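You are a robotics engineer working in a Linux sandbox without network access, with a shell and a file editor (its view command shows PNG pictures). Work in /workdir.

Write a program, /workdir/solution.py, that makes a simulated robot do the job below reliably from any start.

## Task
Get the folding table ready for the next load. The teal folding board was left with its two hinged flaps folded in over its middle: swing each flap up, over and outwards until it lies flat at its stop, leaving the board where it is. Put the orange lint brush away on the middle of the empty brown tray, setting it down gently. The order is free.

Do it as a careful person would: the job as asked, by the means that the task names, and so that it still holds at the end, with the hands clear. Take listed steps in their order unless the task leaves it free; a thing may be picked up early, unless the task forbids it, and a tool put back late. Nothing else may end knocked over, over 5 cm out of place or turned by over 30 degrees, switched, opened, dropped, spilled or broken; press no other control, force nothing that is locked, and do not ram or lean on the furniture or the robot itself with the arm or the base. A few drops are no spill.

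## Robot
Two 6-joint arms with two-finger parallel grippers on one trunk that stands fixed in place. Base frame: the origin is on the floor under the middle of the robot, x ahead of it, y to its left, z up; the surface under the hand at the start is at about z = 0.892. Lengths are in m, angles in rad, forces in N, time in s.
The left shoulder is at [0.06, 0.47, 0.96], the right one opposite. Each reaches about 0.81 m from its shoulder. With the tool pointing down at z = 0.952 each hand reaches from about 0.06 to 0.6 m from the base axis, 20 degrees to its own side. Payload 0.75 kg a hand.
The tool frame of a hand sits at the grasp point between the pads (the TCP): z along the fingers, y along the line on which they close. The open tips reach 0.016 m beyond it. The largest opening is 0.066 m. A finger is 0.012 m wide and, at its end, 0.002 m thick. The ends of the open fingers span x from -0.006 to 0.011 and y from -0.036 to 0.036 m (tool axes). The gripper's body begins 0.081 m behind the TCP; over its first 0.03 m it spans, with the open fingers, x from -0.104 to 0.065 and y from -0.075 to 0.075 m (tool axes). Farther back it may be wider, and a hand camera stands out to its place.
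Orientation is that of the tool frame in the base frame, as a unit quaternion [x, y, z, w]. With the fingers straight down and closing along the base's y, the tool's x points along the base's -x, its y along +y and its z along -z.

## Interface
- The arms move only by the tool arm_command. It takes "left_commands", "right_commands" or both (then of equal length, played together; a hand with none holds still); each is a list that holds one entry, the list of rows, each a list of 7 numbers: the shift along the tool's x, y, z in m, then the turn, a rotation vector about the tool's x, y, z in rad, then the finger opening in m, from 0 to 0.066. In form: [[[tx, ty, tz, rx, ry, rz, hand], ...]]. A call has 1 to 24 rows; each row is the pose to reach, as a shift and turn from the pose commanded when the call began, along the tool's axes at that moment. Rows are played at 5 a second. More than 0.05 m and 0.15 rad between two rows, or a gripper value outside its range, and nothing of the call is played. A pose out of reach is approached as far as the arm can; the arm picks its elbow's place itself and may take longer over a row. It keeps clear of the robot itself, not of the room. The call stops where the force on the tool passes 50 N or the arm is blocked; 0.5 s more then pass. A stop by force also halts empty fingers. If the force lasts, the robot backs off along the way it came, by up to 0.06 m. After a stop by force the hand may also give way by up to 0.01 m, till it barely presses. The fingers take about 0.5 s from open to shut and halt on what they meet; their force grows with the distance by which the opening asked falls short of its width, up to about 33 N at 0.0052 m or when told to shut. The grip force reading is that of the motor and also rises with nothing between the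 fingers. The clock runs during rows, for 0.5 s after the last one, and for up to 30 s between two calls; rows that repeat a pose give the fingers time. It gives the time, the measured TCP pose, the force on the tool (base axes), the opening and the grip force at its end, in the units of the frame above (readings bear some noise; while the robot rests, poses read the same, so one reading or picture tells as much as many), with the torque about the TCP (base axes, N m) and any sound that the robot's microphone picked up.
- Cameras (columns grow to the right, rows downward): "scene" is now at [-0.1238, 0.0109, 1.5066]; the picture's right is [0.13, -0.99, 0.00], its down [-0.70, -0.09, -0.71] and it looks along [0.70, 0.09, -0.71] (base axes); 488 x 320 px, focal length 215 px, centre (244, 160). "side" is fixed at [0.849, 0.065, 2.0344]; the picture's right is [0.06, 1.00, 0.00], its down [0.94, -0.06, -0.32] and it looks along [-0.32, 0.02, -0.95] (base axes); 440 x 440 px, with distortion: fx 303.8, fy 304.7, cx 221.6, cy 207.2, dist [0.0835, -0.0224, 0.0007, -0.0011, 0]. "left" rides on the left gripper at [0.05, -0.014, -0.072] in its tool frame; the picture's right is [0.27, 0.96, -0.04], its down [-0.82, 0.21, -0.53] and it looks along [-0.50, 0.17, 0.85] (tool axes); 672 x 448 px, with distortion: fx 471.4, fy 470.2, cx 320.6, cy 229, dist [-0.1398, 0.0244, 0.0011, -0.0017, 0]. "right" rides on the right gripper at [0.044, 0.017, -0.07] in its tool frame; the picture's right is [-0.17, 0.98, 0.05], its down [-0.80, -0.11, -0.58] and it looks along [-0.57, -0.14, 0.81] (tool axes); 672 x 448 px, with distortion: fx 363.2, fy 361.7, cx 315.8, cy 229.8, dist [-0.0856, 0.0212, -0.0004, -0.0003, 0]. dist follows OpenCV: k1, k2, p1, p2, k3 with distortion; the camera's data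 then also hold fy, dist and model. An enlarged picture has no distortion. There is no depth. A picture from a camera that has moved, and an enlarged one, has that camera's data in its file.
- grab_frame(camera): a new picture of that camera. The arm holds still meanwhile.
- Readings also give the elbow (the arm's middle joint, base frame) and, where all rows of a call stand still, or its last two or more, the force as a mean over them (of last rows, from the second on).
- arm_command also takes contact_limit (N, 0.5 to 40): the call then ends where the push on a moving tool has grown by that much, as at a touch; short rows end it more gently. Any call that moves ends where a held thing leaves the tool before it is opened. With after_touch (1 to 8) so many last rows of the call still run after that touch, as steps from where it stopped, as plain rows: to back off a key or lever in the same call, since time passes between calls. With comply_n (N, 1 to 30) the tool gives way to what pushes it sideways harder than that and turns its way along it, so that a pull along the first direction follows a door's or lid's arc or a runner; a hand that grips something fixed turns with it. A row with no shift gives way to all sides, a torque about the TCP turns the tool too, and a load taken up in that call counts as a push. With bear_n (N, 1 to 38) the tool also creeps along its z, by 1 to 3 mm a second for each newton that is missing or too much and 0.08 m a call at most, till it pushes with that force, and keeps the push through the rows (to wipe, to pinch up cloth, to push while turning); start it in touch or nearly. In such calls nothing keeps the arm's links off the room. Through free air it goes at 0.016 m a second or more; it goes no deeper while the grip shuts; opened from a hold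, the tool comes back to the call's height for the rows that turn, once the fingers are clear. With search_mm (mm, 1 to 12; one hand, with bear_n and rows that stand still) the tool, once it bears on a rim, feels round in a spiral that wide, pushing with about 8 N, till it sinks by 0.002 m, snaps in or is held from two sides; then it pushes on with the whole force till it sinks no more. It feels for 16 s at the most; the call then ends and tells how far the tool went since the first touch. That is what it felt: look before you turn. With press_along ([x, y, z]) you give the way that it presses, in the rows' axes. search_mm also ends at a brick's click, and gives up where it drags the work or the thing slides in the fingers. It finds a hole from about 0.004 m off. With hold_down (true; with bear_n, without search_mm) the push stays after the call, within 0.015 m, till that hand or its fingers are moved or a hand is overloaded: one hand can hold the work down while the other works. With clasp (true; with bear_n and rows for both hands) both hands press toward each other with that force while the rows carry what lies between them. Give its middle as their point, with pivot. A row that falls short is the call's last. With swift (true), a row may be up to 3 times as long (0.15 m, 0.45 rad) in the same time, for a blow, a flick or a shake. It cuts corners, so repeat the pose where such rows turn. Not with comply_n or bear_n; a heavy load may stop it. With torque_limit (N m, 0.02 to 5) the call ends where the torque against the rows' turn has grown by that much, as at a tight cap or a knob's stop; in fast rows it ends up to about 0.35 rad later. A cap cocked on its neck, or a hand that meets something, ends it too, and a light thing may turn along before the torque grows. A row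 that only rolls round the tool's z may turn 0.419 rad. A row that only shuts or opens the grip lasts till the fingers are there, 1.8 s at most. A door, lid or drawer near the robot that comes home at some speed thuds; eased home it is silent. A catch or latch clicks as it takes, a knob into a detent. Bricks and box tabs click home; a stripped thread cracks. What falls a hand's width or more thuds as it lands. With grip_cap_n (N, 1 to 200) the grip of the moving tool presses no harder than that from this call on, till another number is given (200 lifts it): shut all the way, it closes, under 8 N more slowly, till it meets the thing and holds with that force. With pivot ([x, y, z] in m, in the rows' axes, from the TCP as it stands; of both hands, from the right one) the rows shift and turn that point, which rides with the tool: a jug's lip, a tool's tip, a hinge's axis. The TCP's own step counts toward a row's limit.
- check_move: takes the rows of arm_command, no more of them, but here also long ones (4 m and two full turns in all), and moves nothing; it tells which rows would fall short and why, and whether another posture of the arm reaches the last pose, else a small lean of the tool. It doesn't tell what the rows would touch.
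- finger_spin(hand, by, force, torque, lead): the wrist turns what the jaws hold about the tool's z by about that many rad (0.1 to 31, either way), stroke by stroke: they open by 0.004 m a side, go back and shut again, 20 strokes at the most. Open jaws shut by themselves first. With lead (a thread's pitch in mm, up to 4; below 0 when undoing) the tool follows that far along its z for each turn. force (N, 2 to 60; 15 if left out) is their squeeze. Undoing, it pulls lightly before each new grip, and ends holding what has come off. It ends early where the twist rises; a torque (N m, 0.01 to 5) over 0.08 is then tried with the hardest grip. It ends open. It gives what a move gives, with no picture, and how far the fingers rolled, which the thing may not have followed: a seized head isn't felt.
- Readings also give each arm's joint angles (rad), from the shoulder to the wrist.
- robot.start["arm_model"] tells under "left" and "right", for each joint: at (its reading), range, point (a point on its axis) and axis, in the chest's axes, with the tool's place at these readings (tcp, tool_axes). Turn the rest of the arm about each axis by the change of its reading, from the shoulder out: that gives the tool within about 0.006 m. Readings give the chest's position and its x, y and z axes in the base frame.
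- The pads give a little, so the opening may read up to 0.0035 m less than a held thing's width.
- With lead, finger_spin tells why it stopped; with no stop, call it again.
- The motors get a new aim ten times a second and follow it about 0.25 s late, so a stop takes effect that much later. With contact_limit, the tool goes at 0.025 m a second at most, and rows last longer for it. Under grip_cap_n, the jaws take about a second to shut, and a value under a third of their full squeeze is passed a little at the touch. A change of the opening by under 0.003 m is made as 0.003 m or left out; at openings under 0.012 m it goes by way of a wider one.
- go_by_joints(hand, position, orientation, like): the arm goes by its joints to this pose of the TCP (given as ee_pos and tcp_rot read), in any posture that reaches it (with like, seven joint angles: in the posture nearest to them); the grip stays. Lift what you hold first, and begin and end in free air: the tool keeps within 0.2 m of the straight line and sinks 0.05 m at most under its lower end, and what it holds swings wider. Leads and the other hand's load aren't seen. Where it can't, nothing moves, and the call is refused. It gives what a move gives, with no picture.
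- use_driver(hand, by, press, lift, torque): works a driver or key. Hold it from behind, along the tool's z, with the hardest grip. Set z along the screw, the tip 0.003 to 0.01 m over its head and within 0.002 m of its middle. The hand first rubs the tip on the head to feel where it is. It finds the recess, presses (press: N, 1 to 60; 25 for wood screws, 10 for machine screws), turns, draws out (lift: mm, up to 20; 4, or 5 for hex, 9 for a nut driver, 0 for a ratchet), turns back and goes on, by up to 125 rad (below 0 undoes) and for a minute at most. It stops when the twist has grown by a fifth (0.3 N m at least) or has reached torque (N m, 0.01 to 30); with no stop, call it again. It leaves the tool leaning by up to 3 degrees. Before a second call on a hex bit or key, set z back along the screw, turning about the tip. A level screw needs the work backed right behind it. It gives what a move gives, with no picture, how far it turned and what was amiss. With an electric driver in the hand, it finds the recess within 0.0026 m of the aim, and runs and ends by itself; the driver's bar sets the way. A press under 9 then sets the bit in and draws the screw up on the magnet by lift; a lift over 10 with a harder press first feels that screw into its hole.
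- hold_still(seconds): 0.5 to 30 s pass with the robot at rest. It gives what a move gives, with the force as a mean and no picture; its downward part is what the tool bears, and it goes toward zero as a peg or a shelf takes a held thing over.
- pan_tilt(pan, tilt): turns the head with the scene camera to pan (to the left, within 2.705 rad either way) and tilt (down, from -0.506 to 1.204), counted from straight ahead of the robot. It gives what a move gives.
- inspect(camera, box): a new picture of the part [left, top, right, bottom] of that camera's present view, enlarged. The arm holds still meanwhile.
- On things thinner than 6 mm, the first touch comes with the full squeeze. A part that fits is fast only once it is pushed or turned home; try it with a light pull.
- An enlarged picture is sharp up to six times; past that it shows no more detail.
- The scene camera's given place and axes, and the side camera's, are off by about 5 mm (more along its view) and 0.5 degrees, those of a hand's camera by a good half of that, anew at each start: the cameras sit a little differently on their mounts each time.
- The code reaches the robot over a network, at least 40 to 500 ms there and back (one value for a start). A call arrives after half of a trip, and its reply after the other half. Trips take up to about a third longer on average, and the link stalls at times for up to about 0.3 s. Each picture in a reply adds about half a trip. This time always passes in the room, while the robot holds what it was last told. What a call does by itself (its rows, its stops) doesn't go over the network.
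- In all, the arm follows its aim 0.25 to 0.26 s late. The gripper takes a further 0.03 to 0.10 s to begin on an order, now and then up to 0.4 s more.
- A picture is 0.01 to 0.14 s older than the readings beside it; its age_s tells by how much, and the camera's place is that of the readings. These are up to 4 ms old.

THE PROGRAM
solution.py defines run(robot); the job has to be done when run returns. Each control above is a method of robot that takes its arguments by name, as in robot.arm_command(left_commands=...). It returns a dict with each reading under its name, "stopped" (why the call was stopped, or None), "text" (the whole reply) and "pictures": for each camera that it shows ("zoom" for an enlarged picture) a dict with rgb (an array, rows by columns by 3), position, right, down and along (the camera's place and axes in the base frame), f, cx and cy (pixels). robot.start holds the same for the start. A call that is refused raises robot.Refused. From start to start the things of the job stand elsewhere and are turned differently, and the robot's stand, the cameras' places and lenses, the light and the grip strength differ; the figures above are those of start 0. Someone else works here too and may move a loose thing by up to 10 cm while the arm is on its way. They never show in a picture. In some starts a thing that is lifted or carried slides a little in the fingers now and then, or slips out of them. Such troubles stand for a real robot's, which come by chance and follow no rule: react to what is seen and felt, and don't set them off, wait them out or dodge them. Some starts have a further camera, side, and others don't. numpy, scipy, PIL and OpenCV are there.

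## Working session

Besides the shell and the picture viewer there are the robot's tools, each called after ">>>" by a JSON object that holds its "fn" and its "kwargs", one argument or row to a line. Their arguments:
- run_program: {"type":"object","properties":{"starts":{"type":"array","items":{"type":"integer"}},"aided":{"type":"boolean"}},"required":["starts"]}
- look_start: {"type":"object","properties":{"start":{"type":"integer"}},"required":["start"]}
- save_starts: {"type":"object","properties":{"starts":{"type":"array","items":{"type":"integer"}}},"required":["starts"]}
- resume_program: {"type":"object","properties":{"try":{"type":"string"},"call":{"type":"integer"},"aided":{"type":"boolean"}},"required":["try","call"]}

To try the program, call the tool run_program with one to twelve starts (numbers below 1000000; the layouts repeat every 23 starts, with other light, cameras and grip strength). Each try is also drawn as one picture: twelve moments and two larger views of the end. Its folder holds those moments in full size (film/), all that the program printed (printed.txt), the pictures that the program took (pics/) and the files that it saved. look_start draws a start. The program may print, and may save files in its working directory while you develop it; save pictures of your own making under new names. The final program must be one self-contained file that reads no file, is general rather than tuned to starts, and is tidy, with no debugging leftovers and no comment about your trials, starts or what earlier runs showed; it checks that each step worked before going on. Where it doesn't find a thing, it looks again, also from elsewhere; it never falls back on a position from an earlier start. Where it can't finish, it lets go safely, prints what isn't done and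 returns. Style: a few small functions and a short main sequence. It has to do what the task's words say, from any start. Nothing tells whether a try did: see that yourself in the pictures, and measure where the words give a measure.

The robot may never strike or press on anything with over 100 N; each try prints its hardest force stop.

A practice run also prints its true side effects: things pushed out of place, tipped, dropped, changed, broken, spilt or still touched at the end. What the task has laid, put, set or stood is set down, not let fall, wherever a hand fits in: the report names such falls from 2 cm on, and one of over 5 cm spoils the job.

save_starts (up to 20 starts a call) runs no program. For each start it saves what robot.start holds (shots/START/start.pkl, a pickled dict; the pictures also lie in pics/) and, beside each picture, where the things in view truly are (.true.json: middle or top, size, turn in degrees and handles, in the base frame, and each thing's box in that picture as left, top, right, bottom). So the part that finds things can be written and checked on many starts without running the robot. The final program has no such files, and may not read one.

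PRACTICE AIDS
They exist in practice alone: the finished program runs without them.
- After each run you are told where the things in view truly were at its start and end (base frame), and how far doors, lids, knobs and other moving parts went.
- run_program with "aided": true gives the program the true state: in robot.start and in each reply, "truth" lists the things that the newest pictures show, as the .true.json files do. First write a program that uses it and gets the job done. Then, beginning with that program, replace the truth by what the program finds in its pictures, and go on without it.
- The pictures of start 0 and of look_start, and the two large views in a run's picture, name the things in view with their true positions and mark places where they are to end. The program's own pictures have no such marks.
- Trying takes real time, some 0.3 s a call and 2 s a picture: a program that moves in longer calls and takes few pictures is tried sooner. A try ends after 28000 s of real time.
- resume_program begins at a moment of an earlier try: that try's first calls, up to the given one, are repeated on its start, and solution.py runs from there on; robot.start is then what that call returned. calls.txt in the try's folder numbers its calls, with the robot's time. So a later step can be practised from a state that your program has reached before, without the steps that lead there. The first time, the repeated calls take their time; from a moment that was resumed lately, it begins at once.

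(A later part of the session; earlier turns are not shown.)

>>> {"fn": "run_program", "kwargs": {
  "starts": [10,11,12,13,14,15,16,17,18,19],
  "aided": true
}}

```text
start 10: the program ran to its end; ended at 55 s after 32 calls; force stops 0; side effects: none; picture: runs/010_start10/film.png
truly, at the start (base frame, m): folding board right flap middle [0.822, 0.11, 0.865], turned to 140.8 degrees (shut 0.0, open 160.0); folding board left flap middle [0.822, 0.175, 0.848], turned to 160.0 degrees (shut 0.0, open 160.0); lint brush middle [0.423, 0.089, 0.826], turned 39.0 degrees; amenity tray middle [0.466, -0.192, 0.815], turned 10.0 degrees; sock pair middle [0.457, 0.3, 0.817]; room key card middle [0.644, -0.167, 0.809], turned -100.0 degrees; sock pair middle [0.46, 0.439, 0.817]; room key card middle [0.65, -0.267, 0.809], turned -107.0 degrees; dosing cup middle [0.729, -0.051, 0.842], turned 145.0 degrees
truly, at the end (base frame, m): folding board right flap middle [0.822, 0.11, 0.865], turned to 140.8 degrees (shut 0.0, open 160.0); folding board left flap middle [0.822, 0.175, 0.848], turned to 160.0 degrees (shut 0.0, open 160.0); lint brush middle [0.423, 0.089, 0.826], turned 39.0 degrees; amenity tray middle [0.466, -0.192, 0.815], turned 10.0 degrees; sock pair middle [0.46, 0.439, 0.817]; sock pair middle [0.457, 0.3, 0.817]
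truly, parts that move: folding board right flap turns from 0 (shut) to 160 (open) degrees: 140.8 at the start, 140.8 to 140.8 on the way, 140.8 at the end; folding board left flap turns from 0 (shut) to 160 (open) degrees: 160 at the start, 160 to 160 on the way, 160 at the end

start 11: the program ran to its end; ended at 57 s after 31 calls; force stops 0; side effects: none; picture: runs/010_start11/film.png
truly, at the start (base frame, m): folding board right flap middle [0.827, 0.078, 0.932], turned to 140.8 degrees (shut 0.0, open 160.0); folding board left flap middle [0.828, 0.141, 0.916], turned to 160.0 degrees (shut 0.0, open 160.0); lint brush middle [0.513, 0.011, 0.895], turned -137.0 degrees; amenity tray middle [0.447, -0.231, 0.884], turned -88.0 degrees; sock pair middle [0.436, 0.289, 0.887]; sock pair middle [0.443, 0.439, 0.887]; room key card middle [0.573, -0.163, 0.878], turned -83.0 degrees
truly, at the end (base frame, m): folding board right flap middle [0.827, 0.078, 0.932], turned to 140.8 degrees (shut 0.0, open 160.0); folding board left flap middle [0.828, 0.141, 0.916], turned to 160.0 degrees (shut 0.0, open 160.0); lint brush middle [0.513, 0.011, 0.895], turned -137.0 degrees; amenity tray middle [0.447, -0.231, 0.884], turned -88.0 degrees; sock pair middle [0.443, 0.439, 0.887]; sock pair middle [0.436, 0.289, 0.887]; face cloth middle [0.487, 0.697, 0.881], its own corners [[0.642, 0.572, 0.881], [0.616, 0.837, 0.881], [0.346, 0.816, 0.883], [0.372, 0.551, 0.881]], 100% lying open; laundry token middle [0.595, -0.546, 0.883], turned 105.0 degrees; dollar coin middle [0.603, -0.505, 0.883], turned 119.0 degrees; laundry token middle [0.612, -0.47, 0.883], turned 177.0 degrees; laundry token middle [0.609, -0.573, 0.883], turned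 -115.0 degrees
truly, parts that move: folding board right flap turns from 0 (shut) to 160 (open) degrees: 140.8 at the start, 140.8 to 140.8 on the way, 140.8 at the end; folding board left flap turns from 0 (shut) to 160 (open) degrees: 160 at the start, 160 to 160 on the way, 160 at the end

start 12: the program ran to its end; ended at 56 s after 32 calls; force stops 0; side effects: none; picture: runs/010_start12/film.png
truly, at the start (base frame, m): folding board right flap middle [0.765, 0.163, 0.871], turned to 140.8 degrees (shut 0.0, open 160.0); folding board left flap middle [0.76, 0.222, 0.856], turned to 160.0 degrees (shut 0.0, open 160.0); lint brush middle [0.408, 0.037, 0.837], turned -159.0 degrees; amenity tray middle [0.369, -0.138, 0.827], turned -80.0 degrees; sock pair middle [0.385, 0.323, 0.829]; sock pair middle [0.378, 0.463, 0.829]; room key card middle [0.553, -0.253, 0.821], turned -20.0 degrees; room key card middle [0.615, -0.123, 0.821], turned -57.0 degrees
truly, at the end (base frame, m): folding board right flap middle [0.765, 0.163, 0.871], turned to 140.8 degrees (shut 0.0, open 160.0); folding board left flap middle [0.76, 0.222, 0.856], turned to 160.0 degrees (shut 0.0, open 160.0); lint brush middle [0.408, 0.037, 0.837], turned -159.0 degrees; amenity tray middle [0.369, -0.138, 0.827], turned -80.0 degrees; sock pair middle [0.378, 0.463, 0.829]; sock pair middle [0.385, 0.323, 0.829]; face cloth middle [0.395, 0.706, 0.823], its own corners [[0.55, 0.604, 0.823], [0.502, 0.847, 0.823], [0.254, 0.803, 0.825], [0.302, 0.56, 0.823]], 100% lying open
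truly, parts that move: folding board right flap turns from 0 (shut) to 160 (open) degrees: 140.8 at the start, 140.8 to 140.8 on the way, 140.8 at the end; folding board left flap turns from 0 (shut) to 160 (open) degrees: 160 at the start, 160 to 160 on the way, 160 at the end

start 13: the program ran to its end; ended at 48 s after 31 calls; force stops 0; side effects: none; picture: runs/010_start13/film.png
truly, at the start (base frame, m): folding board right flap middle [0.805, 0.331, 0.967], turned to 140.8 degrees (shut 0.0, open 160.0); folding board left flap middle [0.804, 0.396, 0.95], turned to 160.0 degrees (shut 0.0, open 160.0); lint brush middle [0.406, 0.375, 0.93], turned -124.0 degrees; amenity tray middle [0.348, -0.047, 0.918], turned -94.0 degrees; sock pair middle [0.398, 0.533, 0.921]; sock pair middle [0.4, 0.687, 0.921]; laundry token middle [0.596, -0.378, 0.916], turned 101.0 degrees; laundry token middle [0.587, -0.321, 0.916], turned 107.0 degrees; laundry token middle [0.601, -0.347, 0.916], turned -112.0 degrees; laundry token middle [0.635, -0.38, 0.916], turned -44.0 degrees; dollar coin middle [0.593, -0.28, 0.916], turned 122.0 degrees; quarter coin middle [0.617, -0.311, 0.916], turned 137.0 degrees; coin tray middle [0.628, -0.311, 0.918], turned 91.0 degrees; dollar coin middle [0.64, -0.331, 0.916], turned -81.0 degrees; quarter coin middle [0.666, -0.39, 0.916], turned -155.0 degrees; laundry token middle [0.601, -0.244, 0.916], turned 179.0 degrees
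truly, at the end (base frame, m): folding board right flap middle [0.805, 0.331, 0.967], turned to 140.8 degrees (shut 0.0, open 160.0); folding board left flap middle [0.804, 0.396, 0.95], turned to 160.0 degrees (shut 0.0, open 160.0); lint brush middle [0.406, 0.375, 0.93], turned -124.0 degrees; amenity tray middle [0.348, -0.047, 0.918], turned -94.0 degrees; sock pair middle [0.398, 0.533, 0.921]; sock pair middle [0.4, 0.687, 0.921]; laundry token middle [0.596, -0.378, 0.916], turned 101.0 degrees; laundry token middle [0.587, -0.321, 0.916], turned 107.0 degrees; laundry token middle [0.601, -0.347, 0.916], turned -112.0 degrees; laundry token middle [0.635, -0.38, 0.916], turned -44.0 degrees; dollar coin middle [0.593, -0.28, 0.916], turned 122.0 degrees; quarter coin middle [0.617, -0.311, 0.916], turned 137.0 degrees
truly, parts that move: folding board right flap turns from 0 (shut) to 160 (open) degrees: 140.8 at the start, 140.8 to 140.8 on the way, 140.8 at the end; folding board left flap turns from 0 (shut) to 160 (open) degrees: 160 at the start, 160 to 160 on the way, 160 at the end

start 14: the program ran to its end; ended at 64 s after 31 calls; force stops 0; side effects: none; picture: runs/010_start14/film.png
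truly, at the start (base frame, m): folding board right flap middle [0.799, 0.021, 0.861], turned to 140.8 degrees (shut 0.0, open 160.0); folding board left flap middle [0.799, 0.084, 0.844], turned to 160.0 degrees (shut 0.0, open 160.0); lint brush middle [0.395, 0.011, 0.824], turned -158.0 degrees; amenity tray middle [0.401, -0.274, 0.813], turned -162.0 degrees; sock pair middle [0.439, 0.214, 0.815]; sock pair middle [0.444, 0.352, 0.815]; room key card middle [0.585, -0.167, 0.807], turned -125.0 degrees; dosing cup middle [0.704, -0.169, 0.838], turned 39.0 degrees; room key card middle [0.59, -0.376, 0.807], turned -108.0 degrees
truly, at the end (base frame, m): folding board right flap middle [0.799, 0.021, 0.861], turned to 140.8 degrees (shut 0.0, open 160.0); folding board left flap middle [0.799, 0.084, 0.844], turned to 160.0 degrees (shut 0.0, open 160.0); lint brush middle [0.395, 0.011, 0.824], turned -158.0 degrees; amenity tray middle [0.401, -0.274, 0.813], turned -162.0 degrees; sock pair middle [0.444, 0.352, 0.815]; face cloth middle [0.482, 0.59, 0.809], its own corners [[0.626, 0.476, 0.809], [0.6, 0.719, 0.809], [0.352, 0.698, 0.811], [0.378, 0.454, 0.809]], 100% lying open
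truly, parts that move: folding board right flap turns from 0 (shut) to 160 (open) degrees: 140.8 at the start, 140.8 to 140.8 on the way, 140.8 at the end; folding board left flap turns from 0 (shut) to 160 (open) degrees: 160 at the start, 160 to 160 on the way, 160 at the end

start 15: the program ran to its end; ended at 48 s after 30 calls; force stops 0; side effects: none; picture: runs/010_start15/film.png
truly, at the start (base frame, m): folding board right flap middle [0.796, 0.099, 0.948], turned to 140.8 degrees (shut 0.0, open 160.0); folding board left flap middle [0.794, 0.167, 0.93], turned to 160.0 degrees (shut 0.0, open 160.0); lint brush middle [0.345, -0.009, 0.907], turned 109.0 degrees; amenity tray middle [0.348, -0.297, 0.896], turned 27.0 degrees; sock pair middle [0.392, 0.296, 0.899]; room key card middle [0.524, -0.205, 0.889], turned -145.0 degrees; sock pair middle [0.392, 0.448, 0.899]; dosing cup middle [0.651, -0.149, 0.923], turned 41.0 degrees; room key card middle [0.575, -0.289, 0.889], turned -51.0 degrees
truly, at the end (base frame, m): folding board right flap middle [0.796, 0.099, 0.948], turned to 140.8 degrees (shut 0.0, open 160.0); folding board left flap middle [0.794, 0.167, 0.93], turned to 160.0 degrees (shut 0.0, open 160.0); lint brush middle [0.345, -0.009, 0.907], turned 109.0 degrees; amenity tray middle [0.348, -0.297, 0.896], turned 27.0 degrees; sock pair middle [0.392, 0.448, 0.899]; sock pair middle [0.392, 0.296, 0.899]; face cloth middle [0.425, 0.711, 0.892], its own corners [[0.587, 0.592, 0.892], [0.549, 0.858, 0.892], [0.277, 0.824, 0.894], [0.316, 0.558, 0.892]], 100% lying open; laundry token middle [0.595, -0.53, 0.894], turned 107.0 degrees; dollar coin middle [0.601, -0.487, 0.894], turned 122.0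 degrees; laundry token middle [0.608, -0.45, 0.894], turned 179.0 degrees; laundry token middle [0.61, -0.557, 0.894], turned -112.0 degrees; laundry token middle [0.604, -0.589, 0.894], turned 102.0 degrees; quarter coin middle [0.625, -0.52, 0.894], turned 137.0 degrees; room key card middle [0.575, -0.289, 0.889], turned -51.0 degrees; quarter coin middle [0.635, -0.485, 0.894], turned 15.0 degrees
truly, parts that move: folding board right flap turns from 0 (shut) to 160 (open) degrees: 140.8 at the start, 140.8 to 140.8 on the way, 140.8 at the end; folding board left flap turns from 0 (shut) to 160 (open) degrees: 160 at the start, 160 to 160 on the way, 160 at the end

start 16: the program ran to its end; ended at 56 s after 31 calls; force stops 0; side effects: none; picture: runs/010_start16/film.png
truly, at the start (base frame, m): folding board right flap middle [0.744, 0.114, 0.839], turned to 140.8 degrees (shut 0.0, open 160.0); folding board left flap middle [0.739, 0.171, 0.824], turned to 160.0 degrees (shut 0.0, open 160.0); lint brush middle [0.344, 0.007, 0.807], turned 167.0 degrees; amenity tray middle [0.419, -0.269, 0.796], turned 169.0 degrees; sock pair middle [0.372, 0.267, 0.798]; sock pair middle [0.364, 0.403, 0.798]; room key card middle [0.52, -0.13, 0.79], turned -95.0 degrees
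truly, at the end (base frame, m): folding board right flap middle [0.744, 0.114, 0.839], turned to 140.8 degrees (shut 0.0, open 160.0); folding board left flap middle [0.739, 0.171, 0.824], turned to 160.0 degrees (shut 0.0, open 160.0); lint brush middle [0.344, 0.007, 0.807], turned 167.0 degrees; amenity tray middle [0.419, -0.269, 0.796], turned 169.0 degrees; sock pair middle [0.364, 0.403, 0.798]; face cloth middle [0.38, 0.64, 0.792], its own corners [[0.531, 0.542, 0.792], [0.483, 0.778, 0.792], [0.242, 0.734, 0.794], [0.29, 0.497, 0.792]], 100% lying open; sock pair middle [0.372, 0.267, 0.798]
truly, parts that move: folding board right flap turns from 0 (shut) to 160 (open) degrees: 140.8 at the start, 140.8 to 140.8 on the way, 140.8 at the end; folding board left flap turns from 0 (shut) to 160 (open) degrees: 160 at the start, 160 to 160 on the way, 160 at the end

start 17: the program ran to its end; ended at 52 s after 31 calls; force stops 0; side effects: none; picture: runs/010_start17/film.png
truly, at the start (base frame, m): folding board right flap middle [0.814, -0.004, 0.881], turned to 140.8 degrees (shut 0.0, open 160.0); folding board left flap middle [0.821, 0.056, 0.866], turned to 160.0 degrees (shut 0.0, open 160.0); lint brush middle [0.516, 0.093, 0.847], turned -3.0 degrees; amenity tray middle [0.386, -0.266, 0.836], turned 62.0 degrees; sock pair middle [0.468, 0.228, 0.838]; sock pair middle [0.488, 0.368, 0.838]; room key card middle [0.546, -0.235, 0.83], turned -105.0 degrees
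truly, at the end (base frame, m): folding board right flap middle [0.814, -0.004, 0.881], turned to 140.8 degrees (shut 0.0, open 160.0); folding board left flap middle [0.821, 0.056, 0.866], turned to 160.0 degrees (shut 0.0, open 160.0); lint brush middle [0.516, 0.093, 0.847], turned -3.0 degrees; amenity tray middle [0.386, -0.266, 0.836], turned 62.0 degrees; sock pair middle [0.488, 0.368, 0.838]; dollar coin middle [0.566, -0.537, 0.834], turned 115.0 degrees; laundry token middle [0.556, -0.573, 0.834], turned 100.0 degrees
truly, parts that move: folding board right flap turns from 0 (shut) to 160 (open) degrees: 140.8 at the start, 140.8 to 140.8 on the way, 140.8 at the end; folding board left flap turns from 0 (shut) to 160 (open) degrees: 160 at the start, 160 to 160 on the way, 160 at the end

start 18: the program ran to its end; ended at 56 s after 31 calls; force stops 0; side effects: none; picture: runs/010_start18/film.png
truly, at the start (base frame, m): folding board right flap middle [0.81, 0.075, 0.858], turned to 140.8 degrees (shut 0.0, open 160.0); folding board left flap middle [0.814, 0.139, 0.841], turned to 160.0 degrees (shut 0.0, open 160.0); lint brush middle [0.508, -0.003, 0.82], turned 177.0 degrees; amenity tray middle [0.368, -0.271, 0.809], turned 68.0 degrees; sock pair middle [0.463, 0.284, 0.811]; room key card middle [0.542, -0.144, 0.803], turned -164.0 degrees; sock pair middle [0.475, 0.42, 0.811]; dosing cup middle [0.672, -0.095, 0.833], turned 56.0 degrees; room key card middle [0.651, -0.3, 0.803], turned -115.0 degrees; laundry token middle [0.587, -0.4, 0.807], turned 179.0 degrees
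truly, at the end (base frame, m): folding board right flap middle [0.81, 0.075, 0.858], turned to 140.8 degrees (shut 0.0, open 160.0); folding board left flap middle [0.814, 0.139, 0.841], turned to 160.0 degrees (shut 0.0, open 160.0); lint brush middle [0.508, -0.003, 0.82], turned 177.0 degrees; amenity tray middle [0.368, -0.271, 0.809], turned 68.0 degrees; sock pair middle [0.475, 0.42, 0.811]
truly, parts that move: folding board right flap turns from 0 (shut) to 160 (open) degrees: 140.8 at the start, 140.8 to 140.8 on the way, 140.8 at the end; folding board left flap turns from 0 (shut) to 160 (open) degrees: 160 at the start, 160 to 160 on the way, 160 at the end

start 19: the program ran to its end; ended at 54 s after 32 calls; force stops 0; side effects: none; picture: runs/010_start19/film.png
truly, at the start (base frame, m): folding board right flap middle [0.837, 0.045, 0.881], turned to 140.8 degrees (shut 0.0, open 160.0); folding board left flap middle [0.844, 0.106, 0.866], turned to 160.0 degrees (shut 0.0, open 160.0); lint brush middle [0.471, 0.151, 0.846], turned 157.0 degrees; amenity tray middle [0.389, -0.246, 0.835], turned -151.0 degrees; sock pair middle [0.489, 0.274, 0.837]
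truly, at the end (base frame, m): folding board right flap middle [0.837, 0.045, 0.881], turned to 140.8 degrees (shut 0.0, open 160.0); folding board left flap middle [0.844, 0.106, 0.866], turned to 160.0 degrees (shut 0.0, open 160.0); lint brush middle [0.471, 0.151, 0.846], turned 157.0 degrees; amenity tray middle [0.389, -0.246, 0.835], turned -151.0 degrees; sock pair middle [0.507, 0.414, 0.837]; sock pair middle [0.489, 0.274, 0.837]
truly, parts that move: folding board right flap turns from 0 (shut) to 160 (open) degrees: 140.8 at the start, 140.8 to 140.8 on the way, 140.8 at the end; folding board left flap turns from 0 (shut) to 160 (open) degrees: 160 at the start, 160 to 160 on the way, 160 at the end
```

```bash
cd /workdir && ls && cat build.sh && sed -n 1,400p main.py
```

```text
__pycache__
an1.py
an10.py
an11.py
an12.py
an13.py
an14.py
an2.py
an3.py
an4.py
an5.py
an6.py
an7.py
an8.py
an8b.py
an9.py
build.sh
cal.pkl
cal_eval.py
cups.py
dbg.py
dev_tail.py
f1.py
final.py
kin.py
lg.sh
main.py
mont.py
p1_vision.py
p2_motion.py
p3_task.py
pic.py
pics
probe2.py
probe_cal.py
runs
shots
solution.py
start0
summ.py
t_plan.py
t_plan2.py
truth.py
v
vis.py
#!/bin/sh
cd /workdir
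if [ "$1" = final ]; then cp main.py solution.py; else cat main.py dev_tail.py > solution.py; fi
python3 -c "import main" && wc -l main.py
"""Puts the lint brush on the middle of the tray and opens both flaps of the folding board.

Things are found by fitting their shapes to coloured outlines in the pictures. The board, seen by the
head and by both hands, gives the table's height and the errors of the joints and cameras. A flap is
led over between the half-open fingers and slides off the lower finger onto the table.
"""
import itertools
from dataclasses import dataclass, replace

import cv2
import numpy as np
from scipy.optimize import least_squares
from scipy.spatial import ConvexHull
from scipy.spatial.distance import cdist
from scipy.spatial.transform import Rotation

UP = np.array([0.0, 0.0, 1.0])
SIDES = {"left": 1, "right": -1}

# The arm (m, rad). Joints: waist, shoulder, elbow, forearm roll, wrist bend, tool roll.
SHOULDER, REST = np.array([0.06, 0.47, 0.96]), np.array([0.0, -0.33, 1.45, 0.0, 2.0, 0.0])
UPPER_ARM, FOREARM, HAND, CRANK = 0.3059, 0.3, 0.1998, 0.196
JOINT_LOW, JOINT_HIGH = np.array([[-2.0, -1.7, 0.52, -2.6, 0.28, -2.9], [2.0, 1.19, 2.9, 2.6, 2.1, 2.9]])
# Likely errors: of each camera's place, then of the head camera's direction or of the arm's joint readings.
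ARM_DOUBT = [0.0, 0.0, 0.0, 0.01, 0.006, 0.005, 0.035, 0.035, 0.045]
DOUBTS = {"scene": [0.006] * 3 + [0.01] * 3, "left": ARM_DOUBT, "right": ARM_DOUBT}

# The gripper, in tool axes (m).
OPEN, TIP = 0.066, 0.016
FINGER = np.array([[x, y, TIP] for x in (-0.003, 0.0067) for y in (0.033, 0.035)]
                  + [[x, y, -0.03] for x in (-0.0175, 0.0165) for y in (0.0365, 0.0536)])
BODY = np.array([[x, y, z] for x in (-0.022, 0.022) for y in np.linspace(-0.075, 0.075, 7) for z in (-0.081, -0.11)]
                + [[x, y, z] for x, z in ((-0.104, -0.081), (-0.06, -0.081), (-0.11, -0.13), (0.065, -0.06),
                                          (0.065, -0.11), (-0.04, -0.2), (0.04, -0.2)) for y in (-0.035, 0, 0.035)])

# The board, in units of the distance between its hinges.
BOARD_LENGTH, HINGE_HEIGHT, FLAP_WIDTH, FLAP_OFFSET, PLATE = 3.04, 0.067, 0.729, 0.044, 0.02
# Flap angles (rad) count from flat and open; at BALANCED a flap's weight is over its hinge.
FLAT, BALANCED, FOLDED = np.radians([5.0, 97.0, 160.0])

# The brush and the tray, in units of their lengths.
BRUSH_WIDTH, BRISTLES, GRIP_HEIGHT, BRUSH_HEIGHT = 0.367, 0.11, 0.205, 0.3
TRAY_WIDTH, TRAY_FLOOR, TRAY_HEIGHT = 0.65, 0.02, 0.07

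# Handling (m): the way in along the fingers, the height of a carry, and how near the middle the brush must end.
HOVER, LIFT, CENTRED = 0.06, 0.035, 0.012
# How far the fingers reach past a flap's edge, and the room they leave it while leading it and while going on.
OVERLAP, PLAY, WIDE_PLAY = 0.022, 0.014, 0.026
# Where they may cross its edge, from its near outer corner: along the board and toward the hinge.
CROSSINGS = np.array([(0, 0.022), (0.022, 0), (0, 0.05), (0.055, 0)])
IMPOSSIBLE = 1000.0


class Failed(Exception):
    """A step did not work out."""


# ---------------------------------------------------------------- shapes

def heading(yaw):
    return np.array([np.cos(yaw), np.sin(yaw), 0.0])


def grid(*values):
    return np.array(list(itertools.product(*values)), float)


def rounded_box(width, bottom, top, radius):
    signs = grid(*[(-1, 1)] * 3)
    core = signs * (np.array([1, width, top - bottom]) / 2 - radius) + UP * (top + bottom) / 2
    bulge = grid(*[(0, 1)] * 3)[1:]
    bulge *= radius / np.linalg.norm(bulge, axis=1, keepdims=True)
    return (core[:, None] + signs[:, None] * bulge).reshape(-1, 3)


def board_shape(left, right):
    plate = grid((0, BOARD_LENGTH), (0.026, FLAP_WIDTH), (-PLATE / 2, PLATE / 2)) - FLAP_OFFSET * UP
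    flaps = [(Rotation.from_rotvec([angle, 0, 0]).apply(plate) + [0, 0.5, HINGE_HEIGHT]) * [1, sign, 1]
             for sign, angle in ((1, left), (-1, right))]
    return [grid((0, BOARD_LENGTH), (-0.473, 0.473), (0.004, 0.037))] + flaps


SHAPES = {"brush": [rounded_box(BRUSH_WIDTH, BRISTLES, BRUSH_HEIGHT, 0.06)],
          "tray": [rounded_box(TRAY_WIDTH, 0.0, TRAY_HEIGHT, 0.02)]}
USUAL_SIZE = {"board": 0.165, "brush": 0.12, "tray": 0.2}
FOOTPRINT = {"board": 4.5, "brush": 0.5, "tray": 0.68}


@dataclass(frozen=True)
class Thing:
    """A thing on the table. Its place is under its middle; the board's is under its near end."""
    name: str
    place: np.ndarray
    yaw: float
    size: float
    left: float = FOLDED
    right: float = FOLDED - 0.33

    def changed(self, by):
        return Thing(self.name, self.place + by[:3], *(by[3:] + [self.yaw, self.size, self.left, self.right]))

    def at_height(self, height, eye):
        """The thing that looks the same from the eye but stands at that height."""
        scale = (height - eye[2]) / (self.place[2] - eye[2])
        return replace(self, place=eye + scale * (self.place - eye), size=scale * self.size)

    def placed(self, points):
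        return self.place + self.size * points @ np.array([heading(self.yaw), heading(self.yaw + np.pi / 2), UP])

    def parts(self):
        """Corner points of each convex part, in the base frame."""
        shape = board_shape(self.left, self.right) if self.name == "board" else SHAPES[self.name]
        return [self.placed(part) for part in shape]

    def apart(self, other):
        return np.linalg.norm((self.place - other.place)[:2])


def shoulder(side):
    return SHOULDER * [1, SIDES[side], 1]


def tool_poses(side, joints):
    waist, lift, elbow, *wrist = np.atleast_2d(joints).T[:6]
    upper_arm, forearm = (Rotation.from_euler("ZY", np.c_[waist, lift + bend]) for bend in (CRANK, elbow))
    turns = forearm * Rotation.from_euler("ZYZ", np.transpose(wrist))
    links = upper_arm.apply(UPPER_ARM * UP) + forearm.apply(FOREARM * UP) + turns.apply(HAND * UP)
    return shoulder(side) + links, turns


def postures(side, places, turns):
    """Joint angles for the poses; toward one that is too far, the arm stretches just past its limit."""
    x, y, z = np.atleast_2d(places - turns.apply(HAND * UP) - shoulder(side)).T
    stretch = (x * x + y * y + z * z - UPPER_ARM ** 2 - FOREARM ** 2) / (2 * UPPER_ARM * FOREARM)
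    waist, bend = np.arctan2(y, x), np.maximum(np.arccos(stretch.clip(-1, 1)), JOINT_LOW[2] - CRANK - 0.03)
    lean = np.arctan2(np.hypot(x, y), z) - np.arctan2(FOREARM * np.sin(bend), UPPER_ARM + FOREARM * np.cos(bend))
    wrist = Rotation.from_euler("ZY", np.c_[waist, lean + bend]).inv() * turns
    return np.c_[waist, lean - CRANK, bend + CRANK, wrist.as_euler("ZYZ")]


# ---------------------------------------------------------------- seeing

def white_of(picture):
    paleness = picture["rgb"].min(axis=2)
    return np.median(picture["rgb"][paleness >= np.percentile(paleness, 85)], axis=0)


class View:
    """A picture, balanced on the white of the table top, with its camera and, for a hand's, the arm's joints."""

    def __init__(self, camera, picture, white, joints):
        self.camera, self.joints, self.focal = camera, joints, picture["f"]
        self.given = np.array(picture["position"]), np.array([picture["right"], picture["down"], picture["along"]]).T
        self.place, self.axes = self.given
        self.lens = np.array([[self.focal, 0, picture["cx"] - 0.5],
                              [0, picture.get("fy", self.focal), picture["cy"] - 0.5], [0, 0, 1]])
        self.distortion = np.array(picture.get("dist", np.zeros(5)), float)
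        self.image = cv2.GaussianBlur(np.float32(picture["rgb"] / white), (0, 0), 0.8)
        hue, saturation, value = cv2.split(cv2.cvtColor(self.image, cv2.COLOR_RGB2HSV))
        warm = (abs(hue - 28) < 22) & (saturation > 0.2) & (value > 0.22)
        vivid = value * (1 + saturation) > 1.19
        teal = (abs(hue - 186) < 24) & (saturation > 0.3) & (value > 0.15)
        near_teal = cv2.dilate(np.uint8(teal), np.ones((3, 3), np.uint8)) > 0
        self.masks = {"board": teal, "brush": warm & vivid, "tray": warm & ~vivid & (value < 0.85),
                      "robot": (value < 0.3) & (value * saturation < 0.11),
                      "litter": (self.image.min(axis=2) < 0.7) & ~near_teal}

    def correct(self, error):
        """Puts the camera where it really is, given its errors as listed in DOUBTS."""
        place, axes = self.given
        if self.camera == "scene":
            self.place, turn = place + error[:3], Rotation.from_rotvec(error[3:])
        else:
            (read, real), turns = tool_poses(self.camera, [self.joints, self.joints + error[3:]])
            turn = turns[1] * turns[0].inv()
            self.place = real + turn.apply(place - read) + turns[1].apply(error[:3])
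        self.axes = turn.as_matrix() @ axes
        return self

    def pixels(self, points):
        local = (points - self.place) @ self.axes @ self.lens.T
        return local[..., :2] / local[..., 2:]

    def rays(self, pixels):
        """Image-plane coordinates of pixels, free of the lens."""
        return cv2.undistortPoints(np.float64(pixels).reshape(-1, 1, 2), self.lens, self.distortion)[:, 0]

    def on_plane(self, pixels, height):
        ways = np.c_[self.rays(pixels), np.ones(len(pixels))] @ self.axes.T
        return self.place + ways * (height - self.place[2]) / np.minimum(ways[:, 2:], -0.05)

    def frame_around(self, thing):
        pixels = self.pixels(np.vstack(thing.parts()))
        corners = np.clip([pixels.min(axis=0) - 12, pixels.max(axis=0) + 12], 0, self.image.shape[1::-1])
        return corners.astype(int).ravel().tolist()

    def litter(self, points):
        """For rows of points: 1 where the picture shows anything but bare table or the board, else 0."""
        return cv2.remap(np.float32(self.masks["litter"]), np.float32(self.pixels(points)), None, cv2.INTER_LINEAR)

    def blobs(self, name):
        mask = cv2.morphologyEx(np.uint8(self.masks[name]), cv2.MORPH_OPEN, np.ones((3, 3), np.uint8))
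        contours = cv2.findContours(mask, cv2.RETR_EXTERNAL, cv2.CHAIN_APPROX_NONE)[0]
        return [contour[:, 0] for contour in contours if len(contour) >= 20]

    def outline(self, name, blobs, most=400):
        """Rays through the blobs' edges, leaving out where something hides the thing or the picture ends."""
        if not blobs:
            raise Failed(f"the {name} is not where it was expected")
        pixels = np.vstack(blobs)
        along = np.vstack([np.roll(blob, -3, 0) - np.roll(blob, 3, 0) for blob in blobs])
        outward = along[:, ::-1] * [-1, 1] / (np.linalg.norm(along, axis=1, keepdims=True) + 1e-9)

        def sample(layer, offsets, beyond):
            at = np.float32(pixels[:, None] + outward[:, None] * np.array(offsets)[:, None])
            return cv2.remap(np.float32(layer), at, None, cv2.INTER_LINEAR, borderValue=beyond)

        free = sample(self.masks["robot"] | self.masks["brush"] | self.masks[name], [3, 4, 5], 1).max(axis=1) < 0.5
        colours = sample(self.image, np.linspace(-2, 3, 11), 0)
        contrast = np.einsum("nkc,nc->nk", colours - colours[:, -1:], colours[:, 0] - colours[:, -1])
        inside = np.clip(contrast / (contrast[:, :1] + 1e-9), 0, 1).sum(axis=1, keepdims=True)
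        edge = (pixels + outward * (inside / 2 - 2.25))[free]
        if len(edge) < 15:
            raise Failed(f"the {name} is hidden")
        return self.rays(edge[::1 + len(edge) // most])

    def misses(self, parts, rays):
        """By how many pixels each ray passes outside the parts' silhouette."""
        distances = []
        for part in parts:
            local = (part - self.place) @ self.axes
            flat = local[:, :2] / np.maximum(local[:, 2:], 0.005)
            hull = flat[cv2.convexHull(np.float32(flat), returnPoints=False)[:, 0]]
            edges = np.roll(hull, -1, 0) - hull
            normals = edges[:, ::-1] * [1, -1] / (np.linalg.norm(edges, axis=1, keepdims=True) + 1e-12)
            distances.append((rays @ normals.T - (hull * normals).sum(axis=1)).max(axis=1))
        return self.focal * np.min(distances, axis=0)


def fit(misses, spread):
    """The change, likely within spread, that best removes the misses; its cost; the share that then fits."""
    spread = np.array(spread, float)
    basis = np.diag(spread)[:, spread > 0]

    def residuals(x, tolerance):
        miss = misses(basis @ x) / tolerance
        return np.r_[np.sign(miss) * np.sqrt(0.4 * np.log1p(miss ** 2)), x]

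    x = np.zeros(basis.shape[1])
    for tolerance in (20, 6, 2):
        result = least_squares(residuals, x, args=(tolerance,), max_nfev=25, ftol=1e-4)
        x = result.x
    return basis @ x, result.cost, np.mean(abs(misses(basis @ x)) < 3)


def detect(view, name, table):
    """Rough guesses at a thing: the patches of its colour within the arms' range, the nearest to its size first."""
    size, found = USUAL_SIZE[name], []
    for blob in view.blobs(name):
        patch = np.float32(view.on_plane(blob, table + 0.02)[:, :2])
        oddness = abs(np.log(1e-6 + cv2.contourArea(cv2.convexHull(patch)) / (FOOTPRINT[name] * size ** 2)))
        if oddness < 0.95 and 0.1 < patch[:, 0].min() < 0.75 and abs(patch[:, 1]).min() < 1.1:
            middle, (length, width), degrees = cv2.minAreaRect(patch)
            yaw = (np.radians(degrees) + (length > width) * np.pi / 2) % np.pi - np.pi / 2
            place = np.array([*middle, table]) - (name == "board") * heading(yaw) * max(length, width) / 2
            found.append((oddness, Thing(name, place, yaw, size)))
    return [thing for _, thing in sorted(found, key=lambda entry: entry[0])]


def outline_near(view, thing):
    """The outline of the larger patches of the thing's colour that lie mostly where it is expected."""
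    slack = view.focal * (0.05 / np.linalg.norm(thing.place - view.place) + 0.1 * (thing.name == "board"))
    blobs = [blob for blob in view.blobs(thing.name) if np.median(view.misses(thing.parts(), view.rays(blob))) < slack]
    return view.outline(thing.name, [blob for blob in blobs if len(blob) > 0.25 * max(map(len, blobs))])


def match(view, guess):
    """The thing near the guess that explains its outline in the picture best."""
    rays, guesses, flap_spread = outline_near(view, guess), [guess], 0.1 * (guess.name == "board")
    if guess.name == "board":
        guesses += [replace(guess, left=left, right=right) for left, right in grid(*[(0, BALANCED, 2.6)] * 2)]
    spread = [0.05, 0.05, 0, 0.3, 0.01, flap_spread, flap_spread]
    fits = [(*fit(lambda by: view.misses(start.changed(by).parts(), rays), spread), start) for start in guesses]
    change, _, share, start = min(fits, key=lambda entry: entry[1])
    thing = start.changed(change)
    if share < 0.6 or not 0.78 < thing.size / USUAL_SIZE[thing.name] < 1.25:
        raise Failed(f"nothing in view has the shape of the {guess.name}")
    return thing


def camera_slip(views):
    """How far a hand's camera sits off its given place, judged by the open fingers in its pictures."""
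    outlines = []
    for view in views:
        (place,), turns = tool_poses(view.camera, view.joints)
        fingers = [place + turns[0].apply(FINGER * [1, sign, 1]) for sign in (1, -1)]
        rays = view.outline("robot", view.blobs("robot"), most=4000)
        near_tips = cdist(rays, view.rays(view.pixels(np.array(fingers)[:, 0]))).min(axis=1) < 0.3
        outlines.append((view, turns[0], fingers, rays[near_tips & (abs(view.misses(fingers, rays)) < 50)]))
    return fit(lambda slip: np.hstack([view.misses(fingers - turn.apply(slip), rays)
                                       for view, turn, fingers, rays in outlines]), [0.003] * 3)[0]


# ---------------------------------------------------------------- planning

def tightness(margin, ample):
    """A cost that is 0 for an ample margin, 1 for none, and prohibitive beyond."""
    return np.maximum(1 - margin / ample, 0) ** 2 + IMPOSSIBLE * (margin < 0)


def strain(side, places, turns):
    joints = postures(side, places, turns)
    return tightness(np.minimum(joints - JOINT_LOW, JOINT_HIGH - joints), 0.3).sum(axis=1)


def carried(points, places, turns):
    """Where points of the tool lie at each of the poses."""
    return np.atleast_2d(places)[:, None] + points @ turns.as_matrix().transpose(0, 2, 1)


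def finger_points(openings):
    closed_by = np.reshape(np.maximum(OPEN - openings, 0), (-1, 1, 1)) * [0, 0.5, 0]
    finger = np.vstack([FINGER, (FINGER[:4] + FINGER[4:]) / 2]) - closed_by
    return np.concatenate([finger, finger * [1, -1, 1]], axis=1)


def clearance(points, parts):
    faces = [ConvexHull(part).equations for part in parts]
    return np.min([(points @ face[:, :3].T + face[:, 3]).max(axis=2).min(axis=1) for face in faces], axis=0)


def crowding(places, turns, board, others=()):
    """How near the gripper's body comes to the board, to what may stand beside it and to what lies on the table."""
    body = carried(BODY, places, turns)
    beside = [board.placed(grid((0.45, 4), (1.25 * sign, 3 * sign), (0, 0.6))) for sign in (1, -1)]
    above_table = body[..., 2].min(axis=1) - board.place[2] - 0.02
    return 2 * tightness(np.minimum(clearance(body, [*beside, *board.parts(), *others]) - 0.005, above_table), 0.02)


def plan_view(side, board, swivel):
    """A pose from which the hand's camera sees the board's near end past the fingers, swivelled about it."""
    target = board.place + 0.02 * UP
    toward = target - shoulder(side)
    yaw, dip, height = grid(np.linspace(-1.4, 1.4, 29), np.linspace(0.3, 1.3, 11), np.linspace(0.17, 0.32, 6)).T
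    turns = Rotation.from_euler("ZYZ", np.c_[yaw, np.pi / 2 + dip, yaw / 2 + swivel])
    sight = turns.apply([-0.15, 0, 1])
    distance = height / -sight[:, 2]
    places, wanted = target - distance[:, None] * sight, 0.7 * np.arctan2(toward[1], toward[0]) + swivel
    costs = strain(side, places, turns) + 4 * abs(distance) + 3 * (dip - 1) ** 2 + 3 * (yaw - wanted) ** 2
    if costs.min() >= IMPOSSIBLE:
        raise Failed(f"the {side} hand gets no view of the board")
    return places[costs.argmin()], turns[costs.argmin()]


def grasp_cost(side, place, turns, board):
    fingers = carried(finger_points(OPEN), place, turns)
    return (np.max([strain(side, place + way, turns) for way in (0, -turns.apply(HOVER * UP), LIFT * UP)], axis=0)
            + crowding(place, turns, board) + tightness(clearance(fingers, board.parts()) + 0.008, 0.02))


def plan_drop(side, holds, brush, goal, board):
    """For each way to hold the brush: the least cost of setting it down along the goal, and its yaw then."""
    askew = np.tile(np.linspace(-1, 1, 7), 2)
    yaws = goal.yaw + np.repeat([0, np.pi], 7) + askew * (0.45 if goal.name == "tray" else 1.3)
    place = goal.place + GRIP_HEIGHT * brush.size * UP
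    costs = [grasp_cost(side, place, Rotation.from_euler("Z", yaw) * holds, board) + 0.5 * off ** 2
             for yaw, off in zip(yaws, askew)]
    return np.min(costs, axis=0), yaws[np.argmin(costs, axis=0)]


def plan_grasp(brush, goal, board):
    """The cost of taking the brush to the goal, the arm for it, and its tool's orientation relative to the brush."""
    end, cant, lean = grid((0, np.pi), np.linspace(-0.15, 0.15, 5), np.linspace(-0.7, 0.7, 15)).T
    holds, plans = Rotation.from_euler("ZXY", np.c_[end, cant, np.pi + lean]), []
    for side in SIDES:
        costs = (grasp_cost(side, brush.placed(GRIP_HEIGHT * UP), Rotation.from_euler("Z", brush.yaw) * holds, board)
                 + plan_drop(side, holds, brush, goal, board)[0] + 1.5 * lean ** 2 + 40 * cant ** 2)
        plans.append((costs.min(), side, holds[costs.argmin()]))
    return min(plans)


def fork_poses(board, flap, angle, play, crossing, aims, flip):
    """For fingers along each of the aims: how they hold a flap between them, with some play.

    Gives the poses, the openings, the shifts that draw the fingers off, and by how much the tips are within its edges.
    """
    along, outward = heading(board.yaw), SIDES[flap] * heading(board.yaw + np.pi / 2)
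    radial, normal = outward * np.cos(angle) + UP * np.sin(angle), UP * np.cos(angle) - outward * np.sin(angle)
    corner = board.place + board.size * (outward / 2 + HINGE_HEIGHT * UP + FLAP_WIDTH * radial - FLAP_OFFSET * normal)
    edges, sine = np.array([along, -radial]), (aims @ normal)[:, None]
    cosine = np.sqrt(1 + 1e-9 - sine ** 2)
    inward, closing = (aims - sine * normal) / cosine, flip * (normal - sine * aims) / cosine
    askew = np.arccos(np.clip(inward @ edges[crossing.argmin()], 0.1, 1))[:, None]
    overlap = OVERLAP + 0.008 * np.tan(askew) / cosine
    openings = (play + PLATE * board.size + overlap * abs(sine)) / cosine
    beyond = OVERLAP * cosine + np.minimum(openings, OPEN) * abs(sine) / 2
    places = corner + crossing @ edges + beyond * inward + normal * overlap * sine / 2 - TIP * aims
    turns = Rotation.from_matrix(np.dstack([np.cross(closing, aims), closing, aims]))
    lowest = carried(finger_points(openings), places, turns)[..., 2].min(axis=1)
    places[:, 2] += np.maximum(board.place[2] - lowest, 0)
```

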